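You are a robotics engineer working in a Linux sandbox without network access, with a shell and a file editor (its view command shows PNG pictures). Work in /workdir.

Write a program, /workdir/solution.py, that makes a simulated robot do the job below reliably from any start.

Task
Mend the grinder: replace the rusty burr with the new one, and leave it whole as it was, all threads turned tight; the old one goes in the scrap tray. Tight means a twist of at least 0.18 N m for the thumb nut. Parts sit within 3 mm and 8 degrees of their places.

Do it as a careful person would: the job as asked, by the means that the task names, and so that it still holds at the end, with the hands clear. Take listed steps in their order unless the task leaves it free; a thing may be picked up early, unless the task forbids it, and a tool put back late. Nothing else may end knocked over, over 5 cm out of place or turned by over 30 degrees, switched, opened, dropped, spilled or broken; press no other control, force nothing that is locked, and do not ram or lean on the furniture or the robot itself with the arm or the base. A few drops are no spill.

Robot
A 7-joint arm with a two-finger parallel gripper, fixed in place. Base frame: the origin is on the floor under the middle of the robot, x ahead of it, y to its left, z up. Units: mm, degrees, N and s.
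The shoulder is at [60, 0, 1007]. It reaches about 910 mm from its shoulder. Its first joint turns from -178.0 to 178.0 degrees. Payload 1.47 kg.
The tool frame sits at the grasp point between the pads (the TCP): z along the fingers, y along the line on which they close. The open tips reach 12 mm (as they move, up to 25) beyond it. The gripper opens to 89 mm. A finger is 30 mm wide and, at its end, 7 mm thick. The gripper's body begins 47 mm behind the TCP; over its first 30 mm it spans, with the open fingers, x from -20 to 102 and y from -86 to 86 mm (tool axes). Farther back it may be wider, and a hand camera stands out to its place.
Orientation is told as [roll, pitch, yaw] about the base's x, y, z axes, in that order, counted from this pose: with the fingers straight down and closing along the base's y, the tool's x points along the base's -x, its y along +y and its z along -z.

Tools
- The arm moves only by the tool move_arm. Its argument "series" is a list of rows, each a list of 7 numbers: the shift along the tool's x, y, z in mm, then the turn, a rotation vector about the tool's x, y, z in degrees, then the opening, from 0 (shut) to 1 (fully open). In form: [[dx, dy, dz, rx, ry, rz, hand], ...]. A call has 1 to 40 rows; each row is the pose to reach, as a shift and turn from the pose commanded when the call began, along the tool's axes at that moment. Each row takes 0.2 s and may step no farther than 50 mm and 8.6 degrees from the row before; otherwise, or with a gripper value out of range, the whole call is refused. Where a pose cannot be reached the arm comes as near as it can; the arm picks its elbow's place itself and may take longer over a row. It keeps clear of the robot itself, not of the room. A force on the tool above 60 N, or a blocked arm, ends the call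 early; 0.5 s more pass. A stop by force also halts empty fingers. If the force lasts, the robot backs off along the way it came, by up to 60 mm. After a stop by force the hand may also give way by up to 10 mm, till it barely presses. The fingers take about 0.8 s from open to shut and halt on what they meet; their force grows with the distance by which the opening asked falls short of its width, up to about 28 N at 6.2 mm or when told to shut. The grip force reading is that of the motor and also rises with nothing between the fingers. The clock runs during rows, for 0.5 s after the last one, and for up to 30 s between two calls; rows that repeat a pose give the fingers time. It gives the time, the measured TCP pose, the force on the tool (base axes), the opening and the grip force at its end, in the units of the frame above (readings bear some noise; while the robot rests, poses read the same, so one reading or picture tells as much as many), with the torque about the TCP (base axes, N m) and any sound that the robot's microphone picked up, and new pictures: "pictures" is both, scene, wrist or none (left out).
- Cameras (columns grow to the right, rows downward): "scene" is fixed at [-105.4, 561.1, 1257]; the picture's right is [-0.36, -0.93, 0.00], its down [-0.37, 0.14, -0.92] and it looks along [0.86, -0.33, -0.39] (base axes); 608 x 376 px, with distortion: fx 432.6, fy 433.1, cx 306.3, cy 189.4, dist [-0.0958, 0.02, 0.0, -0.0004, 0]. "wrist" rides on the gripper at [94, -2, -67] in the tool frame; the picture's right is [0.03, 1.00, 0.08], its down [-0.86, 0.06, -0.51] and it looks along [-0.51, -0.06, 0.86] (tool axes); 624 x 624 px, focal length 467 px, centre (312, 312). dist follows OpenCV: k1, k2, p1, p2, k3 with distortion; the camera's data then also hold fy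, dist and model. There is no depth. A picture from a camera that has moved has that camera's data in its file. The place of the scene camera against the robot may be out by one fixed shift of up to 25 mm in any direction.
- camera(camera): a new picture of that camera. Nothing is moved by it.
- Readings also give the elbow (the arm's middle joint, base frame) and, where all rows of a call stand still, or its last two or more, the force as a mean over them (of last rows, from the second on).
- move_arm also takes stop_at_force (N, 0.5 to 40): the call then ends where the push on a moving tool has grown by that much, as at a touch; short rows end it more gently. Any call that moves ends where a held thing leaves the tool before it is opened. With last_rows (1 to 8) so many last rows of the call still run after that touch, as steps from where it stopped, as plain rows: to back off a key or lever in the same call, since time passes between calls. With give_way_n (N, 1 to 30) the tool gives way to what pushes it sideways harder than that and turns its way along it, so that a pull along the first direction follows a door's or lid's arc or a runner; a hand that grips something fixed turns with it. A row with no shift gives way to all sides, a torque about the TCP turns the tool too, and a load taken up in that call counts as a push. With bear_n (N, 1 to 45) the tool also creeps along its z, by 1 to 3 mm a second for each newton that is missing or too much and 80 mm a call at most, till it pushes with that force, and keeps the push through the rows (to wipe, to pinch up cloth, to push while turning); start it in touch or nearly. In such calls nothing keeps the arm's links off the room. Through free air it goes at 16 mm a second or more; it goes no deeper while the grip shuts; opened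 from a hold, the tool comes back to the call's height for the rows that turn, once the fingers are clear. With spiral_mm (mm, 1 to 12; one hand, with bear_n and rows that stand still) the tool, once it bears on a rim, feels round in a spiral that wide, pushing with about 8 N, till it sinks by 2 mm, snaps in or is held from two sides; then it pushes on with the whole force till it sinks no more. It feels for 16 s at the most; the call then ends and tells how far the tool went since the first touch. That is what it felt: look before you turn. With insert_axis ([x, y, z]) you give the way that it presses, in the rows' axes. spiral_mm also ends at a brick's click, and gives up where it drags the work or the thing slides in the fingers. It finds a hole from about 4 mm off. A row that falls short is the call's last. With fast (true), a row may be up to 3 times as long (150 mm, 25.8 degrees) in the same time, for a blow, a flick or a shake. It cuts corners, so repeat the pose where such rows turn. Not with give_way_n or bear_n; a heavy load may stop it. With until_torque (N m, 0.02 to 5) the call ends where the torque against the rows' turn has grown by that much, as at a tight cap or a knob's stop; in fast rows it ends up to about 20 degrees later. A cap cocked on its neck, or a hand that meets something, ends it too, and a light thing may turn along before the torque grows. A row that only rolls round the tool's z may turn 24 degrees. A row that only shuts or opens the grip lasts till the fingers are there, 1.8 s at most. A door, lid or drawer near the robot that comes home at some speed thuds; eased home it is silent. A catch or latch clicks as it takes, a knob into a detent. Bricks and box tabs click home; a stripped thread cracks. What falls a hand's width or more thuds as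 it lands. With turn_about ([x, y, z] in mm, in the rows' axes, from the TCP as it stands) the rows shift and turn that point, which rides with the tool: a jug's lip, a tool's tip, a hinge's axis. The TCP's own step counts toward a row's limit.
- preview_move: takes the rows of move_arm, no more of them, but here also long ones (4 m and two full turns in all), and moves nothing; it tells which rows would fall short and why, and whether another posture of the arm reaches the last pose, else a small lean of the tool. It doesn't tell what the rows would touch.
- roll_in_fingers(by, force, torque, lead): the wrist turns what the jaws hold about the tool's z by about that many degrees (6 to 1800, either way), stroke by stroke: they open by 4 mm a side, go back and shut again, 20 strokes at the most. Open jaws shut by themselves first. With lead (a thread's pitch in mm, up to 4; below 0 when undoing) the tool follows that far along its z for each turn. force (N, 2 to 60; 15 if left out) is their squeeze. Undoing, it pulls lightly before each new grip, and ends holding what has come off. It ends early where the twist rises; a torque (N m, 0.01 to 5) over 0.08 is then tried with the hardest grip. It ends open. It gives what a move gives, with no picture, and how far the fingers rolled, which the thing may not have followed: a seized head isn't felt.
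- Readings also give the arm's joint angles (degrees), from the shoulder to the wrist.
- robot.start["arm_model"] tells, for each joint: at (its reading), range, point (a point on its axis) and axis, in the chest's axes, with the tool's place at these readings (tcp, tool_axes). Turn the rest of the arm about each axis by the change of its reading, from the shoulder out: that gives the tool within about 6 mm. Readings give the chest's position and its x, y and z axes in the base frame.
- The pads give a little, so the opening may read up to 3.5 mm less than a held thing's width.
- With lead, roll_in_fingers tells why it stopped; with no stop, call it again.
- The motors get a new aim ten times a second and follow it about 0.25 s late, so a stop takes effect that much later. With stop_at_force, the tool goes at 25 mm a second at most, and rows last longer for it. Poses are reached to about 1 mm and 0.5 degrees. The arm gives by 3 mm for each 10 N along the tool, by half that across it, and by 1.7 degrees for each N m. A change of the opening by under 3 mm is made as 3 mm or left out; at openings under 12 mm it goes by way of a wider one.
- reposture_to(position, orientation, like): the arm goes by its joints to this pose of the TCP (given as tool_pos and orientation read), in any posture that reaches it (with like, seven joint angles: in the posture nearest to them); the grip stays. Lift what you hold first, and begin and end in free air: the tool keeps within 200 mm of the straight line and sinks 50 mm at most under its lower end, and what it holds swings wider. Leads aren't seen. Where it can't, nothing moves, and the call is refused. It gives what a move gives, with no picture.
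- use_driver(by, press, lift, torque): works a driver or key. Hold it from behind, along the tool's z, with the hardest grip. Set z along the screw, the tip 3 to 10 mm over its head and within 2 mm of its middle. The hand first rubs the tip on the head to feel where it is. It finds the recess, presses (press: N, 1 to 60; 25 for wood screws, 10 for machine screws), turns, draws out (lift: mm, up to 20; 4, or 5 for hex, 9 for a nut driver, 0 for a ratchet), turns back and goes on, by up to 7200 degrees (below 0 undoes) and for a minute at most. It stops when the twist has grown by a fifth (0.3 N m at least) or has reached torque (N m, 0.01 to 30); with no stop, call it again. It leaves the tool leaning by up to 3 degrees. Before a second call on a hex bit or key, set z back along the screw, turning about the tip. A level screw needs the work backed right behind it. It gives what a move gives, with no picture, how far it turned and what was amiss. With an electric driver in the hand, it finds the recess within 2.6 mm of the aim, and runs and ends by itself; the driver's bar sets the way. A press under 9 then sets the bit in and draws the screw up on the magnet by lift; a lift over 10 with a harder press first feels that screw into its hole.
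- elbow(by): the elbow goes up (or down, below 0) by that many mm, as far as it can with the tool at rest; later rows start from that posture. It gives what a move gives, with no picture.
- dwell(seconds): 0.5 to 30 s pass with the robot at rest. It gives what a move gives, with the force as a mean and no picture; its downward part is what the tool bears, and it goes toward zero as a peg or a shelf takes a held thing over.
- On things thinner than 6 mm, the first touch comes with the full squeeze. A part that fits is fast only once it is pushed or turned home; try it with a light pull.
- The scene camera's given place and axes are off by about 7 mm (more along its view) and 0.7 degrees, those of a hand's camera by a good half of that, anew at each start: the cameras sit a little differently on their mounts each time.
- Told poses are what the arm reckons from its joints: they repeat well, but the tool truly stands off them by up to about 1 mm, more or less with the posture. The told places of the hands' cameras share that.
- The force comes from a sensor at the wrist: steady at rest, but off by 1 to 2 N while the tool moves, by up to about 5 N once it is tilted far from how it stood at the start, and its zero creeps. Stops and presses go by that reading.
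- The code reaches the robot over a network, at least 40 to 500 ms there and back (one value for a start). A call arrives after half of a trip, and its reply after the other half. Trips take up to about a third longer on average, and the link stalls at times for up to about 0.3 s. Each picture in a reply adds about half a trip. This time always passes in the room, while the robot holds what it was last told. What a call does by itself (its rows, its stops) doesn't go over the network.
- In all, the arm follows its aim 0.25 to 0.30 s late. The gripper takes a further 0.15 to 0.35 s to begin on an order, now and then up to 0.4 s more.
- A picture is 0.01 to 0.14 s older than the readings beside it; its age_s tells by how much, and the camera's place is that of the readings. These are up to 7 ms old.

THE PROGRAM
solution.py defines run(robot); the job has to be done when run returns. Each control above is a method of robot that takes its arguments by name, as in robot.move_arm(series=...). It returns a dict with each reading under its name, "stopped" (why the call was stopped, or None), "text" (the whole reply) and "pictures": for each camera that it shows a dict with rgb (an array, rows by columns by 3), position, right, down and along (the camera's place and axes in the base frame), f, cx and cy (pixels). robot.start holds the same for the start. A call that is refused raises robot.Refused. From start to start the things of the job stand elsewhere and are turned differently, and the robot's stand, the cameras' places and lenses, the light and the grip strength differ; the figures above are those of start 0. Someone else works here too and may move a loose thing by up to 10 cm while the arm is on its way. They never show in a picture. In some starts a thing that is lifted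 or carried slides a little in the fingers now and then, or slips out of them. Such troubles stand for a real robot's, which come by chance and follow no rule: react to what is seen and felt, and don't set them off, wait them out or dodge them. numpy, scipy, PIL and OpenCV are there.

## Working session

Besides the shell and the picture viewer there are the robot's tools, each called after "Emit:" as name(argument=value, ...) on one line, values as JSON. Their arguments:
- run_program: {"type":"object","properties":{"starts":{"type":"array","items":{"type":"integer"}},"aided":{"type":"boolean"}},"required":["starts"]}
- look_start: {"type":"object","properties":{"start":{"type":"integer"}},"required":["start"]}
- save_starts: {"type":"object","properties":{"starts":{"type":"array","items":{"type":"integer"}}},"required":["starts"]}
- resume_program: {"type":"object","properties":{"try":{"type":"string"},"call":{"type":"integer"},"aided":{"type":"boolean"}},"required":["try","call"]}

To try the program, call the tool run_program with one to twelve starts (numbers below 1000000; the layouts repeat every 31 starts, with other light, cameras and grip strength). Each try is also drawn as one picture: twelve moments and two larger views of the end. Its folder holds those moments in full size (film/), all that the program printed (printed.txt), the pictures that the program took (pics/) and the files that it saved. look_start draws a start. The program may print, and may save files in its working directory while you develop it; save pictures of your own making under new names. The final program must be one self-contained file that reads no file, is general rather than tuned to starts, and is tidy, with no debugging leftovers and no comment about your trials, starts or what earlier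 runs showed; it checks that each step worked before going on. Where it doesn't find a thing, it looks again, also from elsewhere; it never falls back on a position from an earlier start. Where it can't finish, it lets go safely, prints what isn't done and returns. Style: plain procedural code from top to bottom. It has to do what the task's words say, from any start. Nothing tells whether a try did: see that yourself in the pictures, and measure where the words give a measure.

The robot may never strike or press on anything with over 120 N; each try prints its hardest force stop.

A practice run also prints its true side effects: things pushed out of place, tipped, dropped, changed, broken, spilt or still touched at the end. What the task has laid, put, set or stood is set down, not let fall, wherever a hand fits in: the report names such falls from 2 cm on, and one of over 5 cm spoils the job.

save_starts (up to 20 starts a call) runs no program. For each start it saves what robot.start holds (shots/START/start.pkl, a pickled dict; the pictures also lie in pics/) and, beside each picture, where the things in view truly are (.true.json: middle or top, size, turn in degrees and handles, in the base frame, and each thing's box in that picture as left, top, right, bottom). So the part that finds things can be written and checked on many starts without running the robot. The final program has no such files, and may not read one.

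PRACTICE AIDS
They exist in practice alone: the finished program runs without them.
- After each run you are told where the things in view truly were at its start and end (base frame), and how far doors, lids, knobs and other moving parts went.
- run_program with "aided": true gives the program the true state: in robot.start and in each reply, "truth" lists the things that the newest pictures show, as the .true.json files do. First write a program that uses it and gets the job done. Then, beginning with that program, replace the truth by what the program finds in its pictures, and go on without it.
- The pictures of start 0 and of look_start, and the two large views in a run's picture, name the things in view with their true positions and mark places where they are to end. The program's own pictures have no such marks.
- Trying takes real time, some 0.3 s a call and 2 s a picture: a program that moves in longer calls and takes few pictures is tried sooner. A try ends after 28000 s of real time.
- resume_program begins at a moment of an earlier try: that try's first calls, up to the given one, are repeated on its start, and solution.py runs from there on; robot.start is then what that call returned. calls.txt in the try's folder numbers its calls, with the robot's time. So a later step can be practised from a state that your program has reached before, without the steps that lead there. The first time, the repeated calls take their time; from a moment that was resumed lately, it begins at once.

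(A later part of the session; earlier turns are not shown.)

```bash
cd /workdir && cat src/a_base.py src/b_shapes.py src/c_fit.py
```

```text
"""Mend the coffee grinder: strip its shaft, swap the burr and build it up again.

Units are mm, degrees and N. Poses are 4 x 4 matrices in the base frame. All things are found
by fitting their outlines to pictures of the wrist camera, which is first calibrated on the grinder.
"""
import cv2
import numpy as np
from scipy import ndimage
from scipy.spatial.transform import Rotation

SHOULDER = np.array([60.0, 0.0, 1007.0])
WRIST_BEHIND, WRIST_ASIDE, ARM_SPAN = 247.0, 76.0, 646.0
FULL_OPENING = 88.8
UP = np.array([0.0, 0.0, 1.0])
STROKE = 264.0
# The twists, in N m, to which the nut is tightened: the later ones serve where the pads slip.
TIGHT = (0.28, 0.24, 0.21)
TRAY_FLOOR, PLATE, SHAFT_TOP = 3.0, 79.0, 171.0
CELL = 3.0
CELLS = np.moveaxis(np.mgrid[-1000:1200:CELL, -1100:1100:CELL], 0, 2)

state = {}
poses = {}


class Setback(Exception):
    """A step did not work, but may be tried again."""


class Stuck(Exception):
    """The job cannot go on."""


# ---------------------------------------------------------------- geometry

def turn(vector):
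    return Rotation.from_rotvec(np.asarray(vector, float), degrees=True).as_matrix()


def turn_vector(axes):
    return Rotation.from_matrix(axes).as_rotvec(degrees=True)


def frame(place=(0, 0, 0), axes=None):
    pose = np.eye(4)
    pose[:3, 3] = place
    if axes is not None:
        pose[:3, :3] = axes
    return pose


def upright(place, yaw):
    return frame(place, turn(UP * yaw))


def shifted(pose, shift):
    return frame(pose[:3, 3] + shift, pose[:3, :3])


def turned_about(pose, pivot, vector):
    return frame(pivot, turn(vector)) @ frame(-pivot) @ pose


def apply(pose, points):
    return np.asarray(points, float) @ pose[:3, :3].T + pose[:3, 3]


def wrap(angle, period=360.0):
    return (angle + period / 2) % period - period / 2


def bearing(vector):
    return float(np.degrees(np.arctan2(vector[1], vector[0])))


def heading(angle):
    return np.array([np.cos(np.radians(angle)), np.sin(np.radians(angle)), 0.0])


def swing(direction):
    """The shortest turn that takes straight up to this direction."""
    axis = np.cross(UP, direction)
    sine = np.linalg.norm(axis)
    return axis * np.degrees(np.arctan2(sine, direction[2])) / max(sine, 1e-12)


def tilt_of(pose):
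    return float(np.degrees(np.arccos(np.clip(pose[2, 2], -1, 1))))


def apart(first, second):
    """The level distance between two poses."""
    return float(np.linalg.norm(first[:2, 3] - second[:2, 3]))


# ---------------------------------------------------------------- the things, at their nominal size

def lathe(*profile, x=0.0, y=0.0):
    angles = np.radians(np.arange(0, 360, 7.5))
    return np.vstack([np.c_[x + r * np.cos(angles), y + r * np.sin(angles), np.full(len(angles), z)]
                      for r, z in profile])


def box(xs, ys, zs):
    return np.array([[x, y, z] for x in xs for y in ys for z in zs], float)


def rod(start, end, radius):
    ball = lathe(*[(radius * np.cos(a), radius * np.sin(a)) for a in np.radians([-75, -40, 0, 40, 75])])[::4]
    return np.vstack([ball + start, ball + end])


def raised(shape, height):
    return [(corners + UP * height, cue, hides) for corners, cue, hides in shape]


# A shape is a list of convex pieces from the bottom up: (corners, the cue that marks its edge, whether it hides).
CRANK_ARM = [(9, 0.2, 3.7), (29.7, 8.6, 3.7), (53.1, -7.1, 3.7), (63.4, -6.8, 3.7), (80, 0, 3.7)]
SHAPES = {
    "grinder": [(box((-67, 67), (-67, 67), (0, 10)), None, True),
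                (box((-61.3, 61.3), (-61.3, 61.3), (75, 78)), "dark", True)]
    + [(lathe((3, 78), (2.2, 80), (0.5, 81), x=x, y=y), "brass", True) for x in (-51, 51) for y in (-51, 51)]
    + [(lathe((4.6, 80), (4.6, 156), (2.6, SHAFT_TOP)), None, True)],
    "shaft": [(lathe((4.6, 106), (4.6, 156), (2.6, SHAFT_TOP)), None, True)],
    "rusty burr": [(lathe((18.8, 0), (18.9, 9), (11.3, 26)), "rust", True)],
    "new burr": [(lathe((18.8, 0), (18.5, 9), (11.3, 26)), "any", True), (lathe((5.5, 0)), "dark", False),
                 (lathe((5.6, 26)), "any", False), (lathe((11.3, 26)), "any", False)],
    "hopper": [(lathe((25, 0), (25, 23)), "green", True), (lathe((25, 23), (47.8, 51.7)), "green", True),
               (lathe((42.9, 52.3)), "shade", False), (box((-41.3, 41.3), (-4, 4), (47.5, 52)), "not green", True),
               (lathe((11, 45), (11, 66)), "not green", True)],
    "crank": [(rod(a, b, 3.6), "dark", True) for a, b in zip(CRANK_ARM, CRANK_ARM[1:])]
    + [(rod(joint, joint, 3.8), None, True) for joint in CRANK_ARM[1:-1]]
    + [(lathe((11.1, 0), (11.1, 10)), "dark", True), (lathe((9.9, 0), (9.9, 10), x=85.8), "dark", True),
       (lathe((8.9, 10), (11.9, 23), (12.8, 35.7), (6.7, 42.7), x=85.8), "red", True)],
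    "thumb nut": [(lathe((9.2, 0), (9.2, 5.6)), "brass", True),
                  (lathe((13.2, 5.6), (13.2, 17.1), (8.3, 20.3)), "brass", True),
                  (lathe((8.3, 20.3), (4.6, 25.8)), "brass", True), (lathe((3.2, -0.1)), "shade", False)],
    "tray": [(box((-61, 61), (-48, 48), (0, TRAY_FLOOR)), None, True)]
    + [(box((-61, 61), (44 * side, 48 * side), (0, 24)), None, True) for side in (-1, 1)]
    + [(box((57 * side, 61 * side), (-48, 48), (0, 24)), None, True) for side in (-1, 1)],
}
SHAPES["grinder with hopper"] = SHAPES["grinder"][:-1] + raised(SHAPES["hopper"][:3], 80)
SEATS = {"rusty burr": 80.0, "new burr": 80.0, "hopper": 80.0, "crank": 146.0, "thumb nut": 156.0}
# The patch of colour by which a thing is spotted: its middle on the thing, and its least and greatest size.
PATCHES = {"grinder": ((51, 51, 80), 4, 13), "rusty burr": ((0, 0, 9), 25, 55), "new burr": ((0, 0, 9), 28, 62),
           "hopper": ((0, 0, 45), 75, 120), "crank": ((86, 0, 28), 18, 45), "thumb nut": ((0, 0, 12), 18, 38)}
YAW_STEPS = {"grinder": 15, "crank": 15, "hopper": 24}
# The turns by which a part may lie tipped over.
TIPPED = {"rusty burr": [(0, 114, 0), (0, 180, 0)], "new burr": [(0, 114, 0), (0, 180, 0)],
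          "hopper": [(0, tilt, 0) for tilt in (35, 68, 159)], "crank": [(86, 0, 0), (-86, 0, 0)],
          "thumb nut": [(0, tilt, 0) for tilt in (53, 90, 135, 180)]}
# The share of its outline that has to show for a thing to count as seen.
SURE = {"grinder": 0.5, "rusty burr": 0.55, "new burr": 0.35, "hopper": 0.45, "crank": 0.4, "thumb nut": 0.5}


# ---------------------------------------------------------------- fitting shapes to pictures

def fingertip(width):
    """How far the tips reach beyond the TCP at this opening."""
    return float(np.interp(width, [0, 22, 40, 53, 71, 89], [24.6, 25.3, 24.2, 22.5, 18.5, 12.3]))


def finger_pieces(width):
    tip, pieces = fingertip(width), []
    for side in (-1, 1):
        pad, back, knuckle, link = side * (width / 2 + np.array([0, 7.5, 15, 42]))
        pieces.append(box((-15, 15), (pad, back), (tip, tip - 40)))
        pieces.append(box((-15, 15), (pad, knuckle), (tip - 17, tip - 50)))
        pieces.append(np.vstack([box((-17, 17), (pad, knuckle + side * 3), (tip - 38,)),
                                 box((-17, 17), (side * 5, link), (-55,))]))
    return pieces


def surfaces(colour):
    """Masks of the bare bench, of paper, of other grey things, and of the rough grey of steel."""
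    sharp, soft = colour.mean(2), cv2.GaussianBlur(colour, (0, 0), 2)
    light = soft.mean(2) + 0.02
    tint = np.ptp(soft, axis=2) / light
    rough = cv2.GaussianBlur(np.abs(sharp - cv2.GaussianBlur(sharp, (0, 0), 3)), (0, 0), 2) / light
    grey = (tint < 0.2) & (light > 0.5)
    rough -= 1.3 * np.median(np.append(rough[grey], 0.005))
    labels, _ = ndimage.label(ndimage.binary_opening(grey & (rough < 0.011), iterations=3))
    bare = labels == 1 + np.argmax(np.bincount(labels.ravel(), minlength=2)[1:])
    coloured = ndimage.binary_opening(tint > 0.3, iterations=4)
    return {"bare": bare, "paper": (labels > 0) & ~bare & (light > 1.1), "grey": ~bare & ~coloured,
            "steel": (rough > 0.018) & ~ndimage.binary_dilation(coloured, iterations=8)}


def make_view(picture, tool, width):
    """Turn a wrist picture into maps of the cues that tell the things apart, with the bench top as grey."""
    rgb = cv2.GaussianBlur(np.asarray(picture["rgb"], np.float32), (0, 0), 0.7)
    sample = rgb[::6, ::6].reshape(-1, 3)
    balanced = sample / state["grey"]
    plain = (balanced.min(1) > 0.75 * balanced.max(1)) & (balanced.mean(1) > 0.55)
    if plain.mean() > 0.05:
        state["grey"] = np.median(sample[plain], axis=0)
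    colour = (rgb / state["grey"]).astype(np.float32)
    r, g, b = np.moveaxis(colour, 2, 0)
    green = np.clip((np.minimum(g, 1.5 * b) - r) / (g + r + 0.12), 0, 0.3)
    cues = {"dark": -np.minimum(np.maximum(r, g), 1.2), "shade": -2 * g, "any": (r + g + b) / 2,
            "green": 2 * green, "not green": -2 * green,
            "brass": np.clip((np.minimum(g, 1.1 * r) - b) / (g + b + 0.12), 0, 0.5) * 1.5,
            "red": np.clip((r - g) / (r + g + 0.12), 0, 0.35) * 2,
            "rust": np.clip((r - g) / (r + g + 0.6), 0, 0.15) * 4}
    axes = Rotation.from_matrix(np.column_stack([picture["right"], picture["down"], picture["along"]])).as_matrix()
    return {"colour": colour, "cues": cues, **surfaces(colour), "told": frame(picture["position"], axes),
            "f": np.array([picture["f"], picture.get("fy", picture["f"])]), "tool": tool, "width": width,
            "centre": np.array([picture["cx"], picture["cy"]]) - 0.5, "size": rgb.shape[:2]}


def eye_of(view):
    return view["told"] @ state["mount"]


def project(view, points, mount=None):
    eye = eye_of(view) if mount is None else view["told"] @ mount
    local = (points - eye[:3, 3]) @ eye[:3, :3]
    return view["centre"] + view["f"] * local[..., :2] / np.maximum(local[..., 2:], 5.0)


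def point_at(view, pixels, height):
    """Where the rays through pixels meet the level plane at this height."""
    eye = eye_of(view)
    rays = ((np.asarray(pixels) - view["centre"]) / view["f"]) @ eye[:3, :2].T + eye[:3, 2]
    return eye[:3, 3] + rays * (height - eye[2, 3]) / rays[..., 2:]


def read(image, pixels):
    pixels = pixels.astype(np.float32)
    return cv2.remap(image, pixels[..., 0], pixels[..., 1], cv2.INTER_LINEAR, borderMode=cv2.BORDER_REPLICATE)


def cover(mask, pixels, margin):
    hull = cv2.convexHull(np.round(np.clip(pixels, -5000, 5000)).astype(np.int32))
    cv2.fillConvexPoly(mask, hull, 1)
    if margin:
        cv2.polylines(mask, [hull], True, 1, 2 * margin)


def corners_of(name, pose):
    return [apply(pose, corners * state["scale"]) for corners, _, hides in SHAPES[name] if hides]


def foot_of(name, pose):
    return min(corners[:, 2].min() for corners in corners_of(name, pose))


def hidden_by(view, others):
    """The pixels that the fingers and some other things, given by name and pose, cover."""
    mask = np.zeros(view["size"], np.uint8)
    for corners in finger_pieces(view["width"]):
        cover(mask, project(view, apply(view["tool"], corners)), 3 if state["calibrated"] else 20)
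    for name, pose in others.items():
        for corners in corners_of(name, pose):
            cover(mask, project(view, corners), 5)
    return mask


def outline(view, name, pose, hidden):
    """The visible edges of a thing: for each piece its cue, and points in the thing's frame, pixels and normals."""
    hidden, edges = hidden.copy(), []
    eye_level = (np.linalg.inv(pose) @ eye_of(view))[2, 3] / state["scale"]
    pieces = [(project(view, apply(pose, piece[0] * state["scale"])), *piece) for piece in SHAPES[name]]
    while pieces:
        pixels, corners, cue, hides = pieces.pop()
        if cue and (hides or (eye_level - corners[0, 2]) * corners[0, 2] >= 0):
            order = cv2.convexHull(pixels.astype(np.float32), returnPoints=False)[:, 0]
            order = np.append(order, order[0])
            sides = np.diff(pixels[order], axis=0)
            lengths = np.linalg.norm(sides, axis=1) + 1e-9
            run = np.append(0, np.cumsum(lengths))
            marks = np.arange(1.5, run[-1], 3.0)
            side = np.searchsorted(run, marks) - 1
            points = np.column_stack([np.interp(marks, run, corners[order, k]) for k in range(3)])
            spots = project(view, apply(pose, points * state["scale"]))
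            normals = sides[side][:, ::-1] * [1, -1] / lengths[side, None]
            # The nut is all of one colour, so that its pieces show no edges against each other.
            blank = hidden.copy()
            for behind in pieces if name == "thumb nut" and hides else []:
                cover(blank, behind[0], 0)
            seen = np.all((spots > 4) & (spots < np.array(view["size"][::-1]) - 5), axis=1)
            seen[seen] = blank[tuple(np.round(spots[seen]).astype(int).T[::-1])] == 0
            if seen.any():
                edges.append((cue, points[seen], spots[seen], normals[seen]))
        if hides:
            cover(hidden, pixels, 2 * (name != "thumb nut"))
    return edges


def match_edges(view, name, pose, hidden, reach):
    """Search across the outline for the picture's edges: points, matched pixels, normals, offsets, success."""
    steps, found = np.arange(-reach - 2, reach + 2.01, 0.5), []
    for cue, points, spots, normals in outline(view, name, pose, hidden):
        profile = read(view["cues"][cue], spots[:, None] + steps[None, :, None] * normals[:, None])
        profile = ndimage.gaussian_filter1d(profile, 1.2, axis=1, mode="nearest")
        drop = profile[:, :-6] - profile[:, 6:]
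        drop = np.abs(drop) if cue == "any" else drop
        best = 1 + np.argmax(drop[:, 1:-1] * (1 - 0.4 * (steps[4:-4] / reach) ** 2), axis=1)
        before, peak, after = (drop[np.arange(len(best)), best + k] for k in (-1, 0, 1))
        bend = np.minimum(before - 2 * peak + after, -1e-6)
        offsets = steps[3:-3][best] + 0.5 * np.clip((before - after) / (2 * bend), -1.5, 1.5)
        found.append((points, spots + normals * offsets[:, None], normals, offsets, peak > 0.07))
    if not found:
        return np.zeros((0, 3)), np.zeros((0, 2)), np.zeros((0, 2)), np.zeros(0), np.zeros(0, bool)
    return tuple(np.concatenate(column) for column in zip(*found))


def fit(name, guess, views, slack, others=None, reaches=(12, 6, 3), scale_slack=0.0, mount_slack=(0,) * 6):
    """Refine a thing's pose on its edges; return it and the share of its outline that the pictures bear out.

    slack says how far the guess may be off: along and about the base's axes, with 0 for what is known.
    The common scale of the parts and the camera's mount are refined too where they are given slack.
    """
    spread = np.array([*slack, scale_slack, *mount_slack], float)
    free = np.flatnonzero(spread)
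    scale, mount, values = state["scale"], state["mount"], np.zeros(len(free))
    masks = [hidden_by(view, others or {}) for view in views]

    def unpack(values):
        change = np.zeros(len(spread))
        change[free] = values * spread[free]
        return (frame(guess[:3, 3] + change[:3], turn(change[3:6]) @ guess[:3, :3]),
                scale * (1 + change[6]), mount @ frame(change[7:10], turn(change[10:])))

    def misses(values, matches):
        pose, size, eye = unpack(values)
        return np.concatenate([((project(view, apply(pose, points * size), eye) - targets) * normals).sum(1)[good]
                               for view, (points, targets, normals, _, good) in zip(views, matches)])

    pose = guess
    for reach in reaches:
        matches = [match_edges(view, name, pose, mask, reach) for view, mask in zip(views, masks)]
        for _ in range(4):
            miss = misses(values, matches)
            slopes = np.column_stack([(misses(values + step, matches) - miss) / 1e-3
                                      for step in 1e-3 * np.eye(len(free))])
            weighted = slopes.T / (1 + (miss / (0.25 * reach)) ** 2) / 4
            values = values - np.linalg.solve(weighted @ slopes + np.eye(len(free)), weighted @ miss + values)
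        pose, state["scale"], state["mount"] = unpack(values)
    total = sum(len(match[0]) for match in matches)
    allowed = max(1.3, 0.8 * views[-1]["f"][0] / np.linalg.norm(eye_of(views[-1])[:3, 3] - pose[:3, 3]))
    return pose, float(np.sum(np.abs(misses(values, matches)) < allowed)) / max(total, 35)
```

```bash
cd /workdir && cat src/d_move.py src/e_find.py
```

```text
# ---------------------------------------------------------------- moving the arm

def hand_at(place, twist=0.0, lean=(0, 0, 0)):
    """A tool pose. With no twist and no lean the fingers point down and the camera is on the far side."""
    yaw = bearing(place - SHOULDER) + twist
    return frame(place, turn(lean) @ turn(UP * yaw) @ np.diag([1.0, -1.0, -1.0]))


def twist_of(tool):
    ahead = turn(-swing(-tool[:3, 2])) @ tool[:3, 0]
    return wrap(bearing(ahead) - bearing(tool[:3, 3] - SHOULDER))


def stretch(tool):
    """How far the wrist is from the shoulder."""
    wrist = tool[:3, 3] - WRIST_BEHIND * tool[:3, 2] - SHOULDER
    along = wrist @ tool[:3, 2]
    return float(np.hypot(along, np.sqrt(wrist @ wrist - along ** 2) - WRIST_ASIDE))


def within_reach(tool):
    """Lean the tool about its tips as far as the arm needs to get there."""
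    pivot, axis = apply(tool, (0, 0, 22)), heading(bearing(tool[:3, 3] - SHOULDER) - 90)
    for _ in range(100):
        if stretch(tool) <= ARM_SPAN:
            break
        tool = turned_about(tool, pivot, 0.4 * axis)
    return tool


def note(reply):
    """Keep the readings of a reply, and notice when the held part is gone."""
    axes = Rotation.from_euler("xyz", reply["orientation"], degrees=True).as_matrix() @ np.diag([-1.0, 1.0, -1.0])
    state.update(tool=frame(reply["tool_pos"], axes), width=reply["gripper_width"], reply=reply)
    name = state["held"]
    if name:
        poses[name] = state["tool"] @ state["hold"]
        if "left the tool" in str(reply["stopped"]) or state["width"] < 2:
            state["held"] = None
            raise Setback(f"the {name} slipped out of the fingers")
    return reply


def send_rows(robot, rows, **options):
    series = [[*map(float, row), state["opening"] / FULL_OPENING] for row in rows]
    try:
        return note(robot.move_arm(series=series, **options))
    except robot.Refused as refusal:
        raise Setback(f"a move was refused: {refusal}") from refusal


def send(robot, path, **options):
    steps = [np.linalg.inv(state["tool"]) @ pose for pose in path]
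    return send_rows(robot, [[*step[:3, 3], *turn_vector(step[:3, :3])] for step in steps], **options)


def set_opening(robot, opening):
    state["opening"] = float(min(opening, FULL_OPENING))
    send(robot, [state["tool"]] * 2)


def swept(start, target):
    """How far the tool turns about the upright on its course from one pose to another."""
    round_the_base = wrap(bearing(target[:3, 3] - SHOULDER) - bearing(start[:3, 3] - SHOULDER))
    return abs(twist_of(target) - twist_of(start) + round_the_base)


def course(start, target, pace):
    """Tool poses from start to target, a row apart, that never twist through the wrist's dead angle."""
    ends = [np.concatenate([tool[:3, 3], [twist_of(tool)], swing(-tool[:3, 2])]) for tool in (start, target)]
    change = ends[1] - ends[0]
    angle = np.hypot(swept(start, target), np.linalg.norm(change[4:]))
    count = int(np.ceil(1.35 * max(np.linalg.norm(change[:3]) / pace, angle / 8)))
    while True:
        shares = np.linspace(0, 1, max(count, 1) + 1)[1:]
        shares -= 0.055 * np.sin(2 * np.pi * shares)
        path = [within_reach(hand_at(row[:3], row[3], row[4:])) for row in ends[0] + shares[:, None] * change]
        steps = [np.linalg.inv(a) @ b for a, b in zip([start] + path, path)]
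        if all(np.linalg.norm(step[:3, 3]) < 49 and np.linalg.norm(turn_vector(step[:3, :3])) < 8.4 for step in steps):
            return path
        if count > 200:
            raise Setback("there is no smooth way to a pose")
        count += 2


def glide(robot, target, pace, **options):
    """Go straight for a pose, in as many calls as it takes; return why the arm stopped early, if it did."""
    for _ in range(8):
        path = course(state["tool"], target, pace)
        turns = [np.linalg.norm(turn_vector(state["tool"][:3, :3].T @ pose[:3, :3])) for pose in path]
        count = next((k for k, angle in enumerate(turns) if k == 40 or angle > 160), len(path))
        stopped = send(robot, path[:count], **options)["stopped"]
        if stopped or count == len(path):
            return stopped
    return "the arm does not get on"


def unwind(robot, target):
    """Go to a pose by the joints, into the plain posture with the elbow up; tell whether that was possible."""
    angles = Rotation.from_matrix(target[:3, :3] @ np.diag([-1.0, 1.0, -1.0])).as_euler("xyz", degrees=True)
    like = [bearing(target[:3, 3] - SHOULDER), 10, 0, 80, 0, 70, -twist_of(target)]
    try:
        note(robot.reposture_to(position=target[:3, 3].tolist(), orientation=angles.tolist(), like=like))
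    except robot.Refused:
        return False
    return True


def miss(target):
    """How far the tips are from where this pose wants them, with a degree counted as a millimetre."""
    step = np.linalg.inv(state["tool"]) @ within_reach(target)
    return max(np.linalg.norm(apply(step, (0, 0, 25)) - (0, 0, 25)), np.linalg.norm(turn_vector(step[:3, :3])))


def move(robot, target, within=2.5):
    """Move through free air and check the arrival."""
    for _ in range(3):
        if miss(target) <= within:
            return
        stopped = glide(robot, target, 32 if state["held"] else 45)
        if stopped:
            raise Setback(f"the arm was stopped: {stopped}")
    if miss(target) > 6:
        state["cramped"] = True
        raise Setback("the arm fell short of a pose")


def feel(robot, target, force, pace=4.0):
    """Creep toward a pose; tell whether the tool met this force on the way."""
    return bool(glide(robot, target, pace, stop_at_force=force))


def cells_of(points):
    return np.clip(np.round((points[:, :2] - CELLS[0, 0]) / CELL), 0, len(CELLS) - 1).astype(np.int32)


def relief(margin, without=()):
    """A map of the height that clears all things on the bench by this margin."""
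    pieces = [corners for name, pose in poses.items() if name != state["held"] and name not in without
              for corners in corners_of(name, pose)]
    heights = np.zeros(CELLS.shape[:2], np.float32)
    for corners in sorted(pieces, key=lambda corners: corners[:, 2].max()):
        cv2.fillConvexPoly(heights, cv2.convexHull(cells_of(corners)[:, ::-1].copy()), corners[:, 2].max())
    disc = cv2.getStructuringElement(cv2.MORPH_ELLIPSE, (2 * round(margin / CELL) + 1,) * 2)
    return cv2.dilate(np.maximum(heights, state["paper"]), disc) + margin


def hand_points(width):
    """Points all over the wrist, the hand and what it holds, in the tool's frame."""
    pieces = finger_pieces(width) + [box((70, 122), (-45, 45), (-48, -100))]
    points = [a + share * (b - a) for corners in pieces for k, a in enumerate(corners) for b in corners[k:]
              for share in (0.33, 0.67)]
    wrist = lathe((42, -75), *[(58, -z) for z in range(100, 300, 30)])[::3]
    held = corners_of(state["held"], state["hold"]) if state["held"] else []
    return np.vstack([points, wrist, *[corners[::3] for corners in held]])


def forearm_points(tool):
    """Points under the wrist's joint and the forearm, with room to spare for the elbow's freedom."""
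    wrist, along = apply(tool, (0, 0, -WRIST_BEHIND)), tool[:3, 2]
    way = 0.7 * (heading(bearing(wrist - SHOULDER)) - UP)
    aside = way - along * (way @ along)
    joint = wrist - WRIST_ASIDE * aside / max(np.linalg.norm(aside), 0.3)
    disc = np.mgrid[-1:1:15j, -1:1:15j].reshape(2, -1).T
    bowl = np.c_[disc, -np.sqrt(np.abs(1 - (disc ** 2).sum(1)))][(disc ** 2).sum(1) < 1] * (115, 115, 80)
    return np.vstack([joint + bowl, joint - 120 * way + 0.8 * bowl])


def want_of_room(tool, points, heights):
    """How far the tool, with these points on it, would have to rise for all of the arm to be above a relief."""
    points = np.vstack([apply(tool, points), forearm_points(tool)])
    return max(float(np.max(heights[tuple(cells_of(points).T)] - points[:, 2])), 0.0)


def cleared(tool, width, margin=12):
    """This tool pose, raised till the hand and what it holds clear all things by a margin."""
    return shifted(tool, UP * want_of_room(tool, hand_points(width), relief(margin)))


def straighten(robot):
    """Rise well clear of all things and take the plain posture, there or else nearer to straight ahead."""
    place = np.append(state["tool"][:2, 3], max(state["tool"][2, 3], state["bench"] + 340))
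    glide(robot, frame(place, state["tool"][:3, :3]), 32)
    way = place - SHOULDER
    reach = np.clip(np.linalg.norm(way[:2]), 450, 590)
    for share in (1, 0.7, 0.4):
        if unwind(robot, hand_at(SHOULDER + UP * way[2] + reach * heading(share * bearing(way)))):
            break
    state["cramped"] = False


def carry(robot, target):
    """Take the held part to above a pose, low over the bench. It rises well before a thing and sinks right behind."""
    start, points = state["tool"], hand_points(state["width"])
    low, heights = min(start[2, 3], target[2, 3]), np.maximum(relief(12), state["bench"] + 30)
    path = [shifted(pose, UP * (low - pose[2, 3])) for pose in [start] + course(start, target, 16)]
    wants = [want_of_room(pose, points, heights) for pose in path]
    rows = [start]
    for k, pose in enumerate(path):
        rise = max(wants[j] for j in range(max(k - 1, 0), len(path)) if apart(path[j], pose) < 90)
        rows += course(rows[-1], shifted(pose, UP * rise), 32)
    for k in range(1, len(rows), 20):
        stopped = send(robot, rows[k:k + 20])["stopped"]
        if stopped or miss(rows[:k + 20][-1]) > 8:
            state["cramped"] = not stopped
            raise Setback(f"the arm did not get on with the {state['held']}")


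def travel(robot, target, within=2.5):
    """Move to a pose, over whatever stands in the way."""
    joints = state["reply"]["joint angles"]
    askew = abs(joints[2]) > 70 and not state["held"]
    if state["cramped"] or askew or joints[5] < 8 and target[:3, 2] @ state["tool"][:3, 2] < 0.97:
        straighten(robot)
    start = state["tool"]
    far = apart(start, target) > 8 or abs(twist_of(start) - twist_of(target)) > 8
    if far and state["held"]:
        carry(robot, target)
    elif far:
        points, heights = hand_points(state["width"]), relief(12)
        wants = [(pose[2, 3], want_of_room(pose, points, heights)) for pose in course(start, target, 15)]
        top = max((level + want for level, want in wants if want > 0), default=0.0)
        for end in (start, target):
            move(robot, shifted(end, UP * max(top - end[2, 3], 0.0)), 5)
    move(robot, target, within)


# ---------------------------------------------------------------- finding things

def take_view(robot):
    reply = send(robot, [state["tool"]], pictures="wrist")
    return make_view(reply["pictures"]["wrist"], state["tool"], state["width"])


def looking_down(place, distance):
    """The tool pose from which the camera looks straight down on a place."""
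    outward = heading(bearing(place - SHOULDER))
    eye = frame(place + UP * distance, np.column_stack([np.cross(outward, UP), -outward, -UP]))
    return eye @ np.linalg.inv(state["bracket"] @ state["mount"])


def look_down(robot, place, distance):
    """A picture of a place from above, past whatever the hand holds."""
    if state["held"]:
        place = place - 0.25 * distance * heading(bearing(place - SHOULDER))
    travel(robot, cleared(looking_down(place, distance), state["width"], 20))
    return take_view(robot)


def sweep(robot):
    """Pictures from above of all that the arm can reach, but for the place of the scene camera's stand."""
    stand = frame(robot.start["pictures"]["scene"]["position"])
    for radius, angles in ((550, (10, 40, 70)), (720, (70, 45, 20, -5)), (550, (-20, -50, -80, 95))):
        for angle in angles:
            tool = within_reach(looking_down(SHOULDER + radius * heading(angle), 280))
            if apart(tool, stand) > 240 and unwind(robot, tool):
                yield take_view(robot)


def lumps(view):
    """A mask of the grey things that are as thick as a burr, but for those known to be something else."""
    known = hidden_by(view, {name: pose for name, pose in poses.items() if name != "new burr"})
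    size = round(14 + 22 * view["f"][0] / (eye_of(view)[2, 3] - state["bench"]))
    disc = cv2.getStructuringElement(cv2.MORPH_ELLIPSE, (size, size))
    grey = ndimage.binary_fill_holes(view["grey"]) & (known == 0)
    return cv2.erode(cv2.morphologyEx(grey.astype(np.uint8), cv2.MORPH_OPEN, disc), None, iterations=3) > 0


def patches(view, name):
    """The outlines, in pixels, of the patches of a picture that have this thing's colour."""
    cues = view["cues"]
    brass = (cues["brass"] > 0.28) & (cues["red"] > 0.08) & (cues["red"] < 0.9 * cues["brass"])
    masks = {"tray": view["steel"], "thumb nut": brass, "grinder": brass, "hopper": cues["green"] > 0.2,
             "rusty burr": cues["red"] > 0.25, "crank": (cues["red"] > 0.35) & (cues["brass"] < 0.35)}
    mask = masks[name] if name in masks else lumps(view)
    mask = cv2.medianBlur((mask & (hidden_by(view, {}) == 0)).astype(np.uint8), 3)
    mask = cv2.morphologyEx(mask, cv2.MORPH_CLOSE, np.ones((7, 7), np.uint8))
    contours, _ = cv2.findContours(mask, cv2.RETR_LIST, cv2.CHAIN_APPROX_NONE)
    return [contour[:, 0].astype(np.float32) for contour in contours if cv2.contourArea(contour, True) < -10
            and (name == "hopper" or 2 < contour.min() and np.all(contour < np.array(view["size"][::-1]) - 3))]


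def bare_round(view, contour):
    """The share of bare bench in a ring round a patch."""
    inner, outer = np.zeros((2, *view["size"]), np.uint8)
    cover(inner, contour, 10)
    cover(outer, contour, 20)
    return float(np.mean(view["bare"][outer > inner]))


def floor_at(name, place):
    """The height of what a loose part would lie on here. The nut may also lodge in the hopper's funnel."""
    ledges = [("grinder", (61, 61), PLATE), ("tray", (57, 44), TRAY_FLOOR)] if name in SEATS else []
    for other, half, height in [("hopper", (31, 31), 41)] * (name == "thumb nut") + ledges:
        if other in poses and np.all(np.abs(apply(np.linalg.inv(poses[other]), place)[:2]) / state["scale"] < half):
            return poses[other][2, 3] + height * state["scale"]
    return state["bench"]


def seat_of(name, yaw):
    return upright(poses["grinder"][:3, 3] + UP * SEATS[name] * state["scale"], yaw)


def gap_under(name):
    return poses[name][2, 3] - seat_of(name, 0)[2, 3]


def on_shaft(pose):
    return apart(pose, poses["grinder"]) < 6 and tilt_of(pose) < 20 and pose[2, 3] > state["bench"] + 50


def stacked():
    """The parts that sit on the shaft."""
    return [name for name in SEATS if name in poses and name != state["held"] and on_shaft(poses[name])]


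def above(name, pose):
    """The other things that may hide this one from the camera."""
    others = {other: place for other, place in poses.items() if other != name and place[2, 3] > pose[2, 3] + 10}
    return {**others, "shaft": poses["grinder"]} if "burr" in name else others


def refit(name, guess, views, doubt):
    """Fit a resting thing that may be off the guess by about this many millimetres."""
    threaded = name in SEATS and on_shaft(guess)
    if threaded:
        tilt = 5 if name == "crank" else 0
        slack = (0.3, 0.3, doubt, tilt, tilt, 4 * doubt)
    elif tilt_of(guess) > 20:
        slack = (doubt, doubt, 1, 6, 6, 4 * doubt)
    else:
        slack = (doubt, doubt, name == "hopper", 0, 0, 4 * doubt)
    distance = np.linalg.norm(eye_of(views[-1])[:3, 3] - guess[:3, 3])
    reach = max(6, round(doubt * views[-1]["f"][0] / distance))
    pose, quality = fit(name, guess, views, slack, above(name, guess), (reach, max(reach // 2, 4), 3))
    if not threaded:
        pose[2, 3] += foot_of(name, guess) - foot_of(name, pose)
    return pose, quality


def guesses(name, view):
    """Poses in which a thing may rest, given the patches of its colour."""
    anchor, least, most = (np.array(value) * state["scale"] for value in PATCHES[name])
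    if name in SEATS and ("burr" not in name or set(stacked()) <= {name}):
        for gap in (0, 9):
            yield from (shifted(seat_of(name, yaw), UP * gap) for yaw in range(0, 360, YAW_STEPS.get(name, 360)))
    for contour in patches(view, name):
        for floor in {floor_at(name, point_at(view, contour.mean(0), state["bench"] + z)) for z in range(10, 140, 40)}:
            patch = point_at(view, contour, floor + anchor[2])[:, :2].astype(np.float32)
            middle, radius = cv2.minEnclosingCircle(patch)
            middle = np.array([*middle, floor + anchor[2]])
            if not least < 2 * radius < most or cv2.contourArea(patch) < 1.2 * radius ** 2:
                continue
            if any(np.linalg.norm(apply(poses[other], PATCHES[other][0]) - middle) < 25
                   for other in SEATS.keys() & poses.keys() - {name, "hopper"} if not on_shaft(poses[other])):
                continue
            charted = state["bare"][tuple(cells_of(middle[None])[0])]
            amid_bench = floor > state["bench"] or charted or bare_round(view, contour) > 0.25
            if name in SEATS and not (floor_at(name, middle) == floor and amid_bench):
                continue
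            for tipping in [] if name in SEATS and on_shaft(frame(middle)) else [(0, 0, 0)] + TIPPED.get(name, []):
                for yaw in range(0, 360, YAW_STEPS.get(name, 30 if any(tipping) else 360)):
                    pose = frame(axes=turn(UP * yaw) @ turn(tipping))
                    pose[2, 3] = floor - foot_of(name, pose)
                    mark = apply(pose, anchor)
                    yield shifted(pose, point_at(view, project(view, middle), mark[2]) - mark)


def keep(name, pose):
    """Store a pose, turned as before where that looks the same. The grinder takes along what sits on its shaft."""
    if name in ("grinder", "hopper") and tilt_of(pose) < 20:
        yaw = bearing(poses[name][:3, 0])
        pose = upright(pose[:3, 3], yaw + wrap(bearing(pose[:3, 0]) - yaw, 90 if name == "grinder" else 180))
    if name == "grinder":
        for part in stacked():
            poses[part] = pose @ np.linalg.inv(poses[name]) @ poses[part]
    poses[name] = pose


def spot_tray(view):
    for contour in patches(view, "tray"):
        rim = point_at(view, contour, state["bench"] + 22)[:, :2].astype(np.float32)
        middle, sides, yaw = cv2.minAreaRect(rim)
        if 80 < min(sides) < 135 and 108 < max(sides) < 168 and bare_round(view, contour) > 0.55:
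            poses["tray"] = upright((*middle, state["bench"]), yaw + 90 * (sides[1] > sides[0]))
            return True
    return False


def spot(name, *views):
    """Search whole pictures for a thing; keep its pose and tell whether it was there."""
    if name == "tray":
        return any(spot_tray(view) for view in views)
    best, top = None, SURE[name]
    for view in views:
        for guess in guesses(name, view):
            pose, quality = refit(name, guess, [view], 7)
            quality -= 0.12 * (tilt_of(pose) > 20)
            if quality > top:
                best, top = pose, quality
    if best is not None:
        keep(name, best)
    return best is not None


def track(name, view, doubt=3.0):
    """Tell whether a thing is still about where it was, and refine its pose."""
    if name == "tray":
        return spot_tray(view)
    pose, quality = refit(name, poses[name], [view], doubt)
    found = quality >= SURE[name] and apart(pose, poses[name]) < 3 * doubt
    if found:
        keep(name, pose)
    return found


def middle_of(name):
    corners = np.vstack(corners_of(name, poses[name]))
    return (corners.min(0) + corners.max(0)) / 2


def lookouts(robot, name):
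    """Pictures in which to search for a thing: round its last place, then of the whole bench."""
    if name in poses:
        place = np.append(middle_of(name)[:2], state["bench"])
        yield look_down(robot, place, 420)
        for angle in (90, 180, 270, 0):
            yield look_down(robot, place + 130 * heading(bearing(place - SHOULDER) + angle), 420)
    yield from sweep(robot)


def search(robot, name):
    """Find a thing anew, and confirm it from straight above."""
    for view in lookouts(robot, name):
        if spot(name, view):
            place = middle_of(name)
            if spot(name, look_down(robot, place, 280)) and np.linalg.norm(middle_of(name) - place) < 110:
                return
    if name in poses:
        poses[name] = upright((*poses[name][:2, 3], state["bench"]), bearing(poses[name][:3, 0]))
    raise Stuck(f"the {name} is nowhere to be seen")


def check_lie(robot, name):
    """See on which face the round part under the camera lies, with the help of a second picture from aslant."""
    views, choices = [take_view(robot)], []
    travel(robot, cleared(hand_at(middle_of(name) + UP * 55), state["width"]))
    views.append(take_view(robot))
    for guess in (poses[name], *guesses(name, views[0])):
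        if apart(guess, poses[name]) < 40 and not on_shaft(guess):
            tilt = 6 * (tilt_of(guess) > 20)
            pose, quality = fit(name, guess, views, (7, 7, 2, tilt, tilt, 28), above(name, guess), (18, 9, 3))
            # Upside down, the nut has the outline of an upright one, and shows its hole as well.
            choices.append((quality + 0.08 * (name == "thumb nut" and tilt_of(pose) > 160) + 0.03 * (tilt == 0), pose))
    _, pose = max(choices, key=lambda choice: choice[0])
    if max(tilt_of(pose), tilt_of(poses[name])) > 20:
        poses[name] = shifted(pose, UP * (foot_of(name, poses[name]) - foot_of(name, pose)))


def inspect(robot, name, twist=0.0, doubt=3.0):
    """Take a close look at a thing; tell whether it was where it was expected, and else find it."""
    if name in SEATS and on_shaft(poses[name]):
        travel(robot, hand_at(poses["grinder"][:3, 3] + UP * (190 * state["scale"] + 42), twist))
        view = take_view(robot)
        if not track("grinder", view):
            search(robot, "grinder")
            return False
    else:
        view = look_down(robot, middle_of(name), 280 if name == "tray" else 170)
    if track(name, view, doubt):
        return True
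    if not spot(name, view):
        search(robot, name)
    return False


# ---------------------------------------------------------------- the first look round

def spot_grinder(view):
    """The grinder's rough pose from a single picture, with the hopper's size as the measure of its distance."""
    fits = []
    for contour in patches(view, "hopper"):
        middle, radius = cv2.minEnclosingCircle(contour)
        depth = 48 * view["f"][0] / radius
        if 200 < depth < 900:
            rim = apply(eye_of(view), np.append((middle - view["centre"]) / view["f"], 1) * depth)
            fits += [fit("grinder with hopper", upright(rim - UP * 131, yaw), [view], (20, 20, 30, 0, 0, 20),
                         reaches=(20, 10, 5, 3)) for yaw in (0, 30, 60)]
    pose, quality = max(fits, key=lambda found: found[1], default=(None, 0.0))
    return pose if quality > 0.62 else None


def calibrate(robot, pose):
    """Measure the grinder's pose and size and the camera's mount together, from several sides."""
    views, whole = [], "grinder with hopper"
    state.update(mount=np.eye(4), scale=1.0, calibrated=False)
    for distance, twist in ((450, None), (370, None), (255, 0), (245, 110), (240, -110)):
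        place = pose[:3, 3]
        move(robot, looking_down(place, distance) if twist is None else hand_at(place + UP * distance, twist))
        views.append(take_view(robot))
        pose, quality = fit(whole, pose, views, (15, 15, 30, 0, 0, 5), None, (30, 16, 8, 4),
                            0.04, (3, 3, 3, 0.4, 0.4, 0.4))
        if fit(whole, pose, views[-1:], (1, 1, 1, 0, 0, 1))[1] < 0.45:
            return None
    state.update(calibrated=True, bench=pose[2, 3])
    poses["grinder"] = pose
    poses["thumb nut"] = seat_of("thumb nut", 0)
    poses["crank"], _ = max((refit("crank", seat_of("crank", yaw), views[:2], 7) for yaw in range(0, 360, 15)),
                            key=lambda found: found[1])
    pose, quality = fit(whole, pose, views, (10, 10, 10, 0, 0, 5), above("grinder", pose), (5, 3, 3),
                        0.03, (5, 5, 5, 0.6, 0.6, 0.6))
    poses["grinder"], state["bench"] = pose, pose[2, 3]
    poses["hopper"], _ = max((refit("hopper", seat_of("hopper", yaw), views, 2) for yaw in range(0, 180, 10)),
                             key=lambda found: found[1])
    poses["thumb nut"], _ = refit("thumb nut", seat_of("thumb nut", 0), views, 3)
    poses["rusty burr"] = seat_of("rusty burr", 0)
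    for name in ("hopper", "crank"):
        yaw = bearing(poses[name][:3, 0]) - bearing(pose[:3, 0])
        state["yaws"][name] = yaw - wrap(yaw, 90) * (abs(wrap(yaw, 90)) < 12)
    return views if quality > 0.7 else None


def chart(views):
    """Map the bare bench, and note where paper stands."""
    cells = np.dstack([CELLS, np.full(CELLS.shape[:2], state["bench"])])
    bare, paper = np.zeros((2, *CELLS.shape[:2]), bool)
    for view in views:
        pixels = project(view, cells)
        inside = np.all((pixels > 4) & (pixels < np.array(view["size"][::-1]) - 5), axis=2)
        bare |= inside & (read(view["bare"].astype(np.float32), pixels) > 0.5)
        paper |= inside & (read(view["paper"].astype(np.float32), pixels) > 0.5)
    state["bare"] = ndimage.binary_closing(bare, iterations=3)
    paper &= ~state["bare"] & (np.linalg.norm(CELLS - poses["tray"][:2, 3], axis=2) > 90)
    heights = np.minimum(2 * CELL * ndimage.distance_transform_edt(~state["bare"]), 200)
    state["paper"] = np.float32(ndimage.binary_dilation(paper, iterations=6) * (state["bench"] + 30 + heights))


def survey(robot):
    """Find the grinder, the new burr, the tray and the free room on the bench."""
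    views, close = [], None
    for view in sweep(robot):
        views.append(view)
        if len(views) >= 3:
            rough = (spot_grinder(seen) for seen in (views if len(views) == 3 else views[-1:]))
            close = next(filter(None, (calibrate(robot, pose) for pose in rough if pose is not None)), None)
            if close:
                break
    if not close:
        raise Setback("the grinder is nowhere to be seen")
    views += close[:2]
    for name in ("tray", "new burr"):
        if not spot(name, *views):
            search(robot, name)
    chart(views)
```

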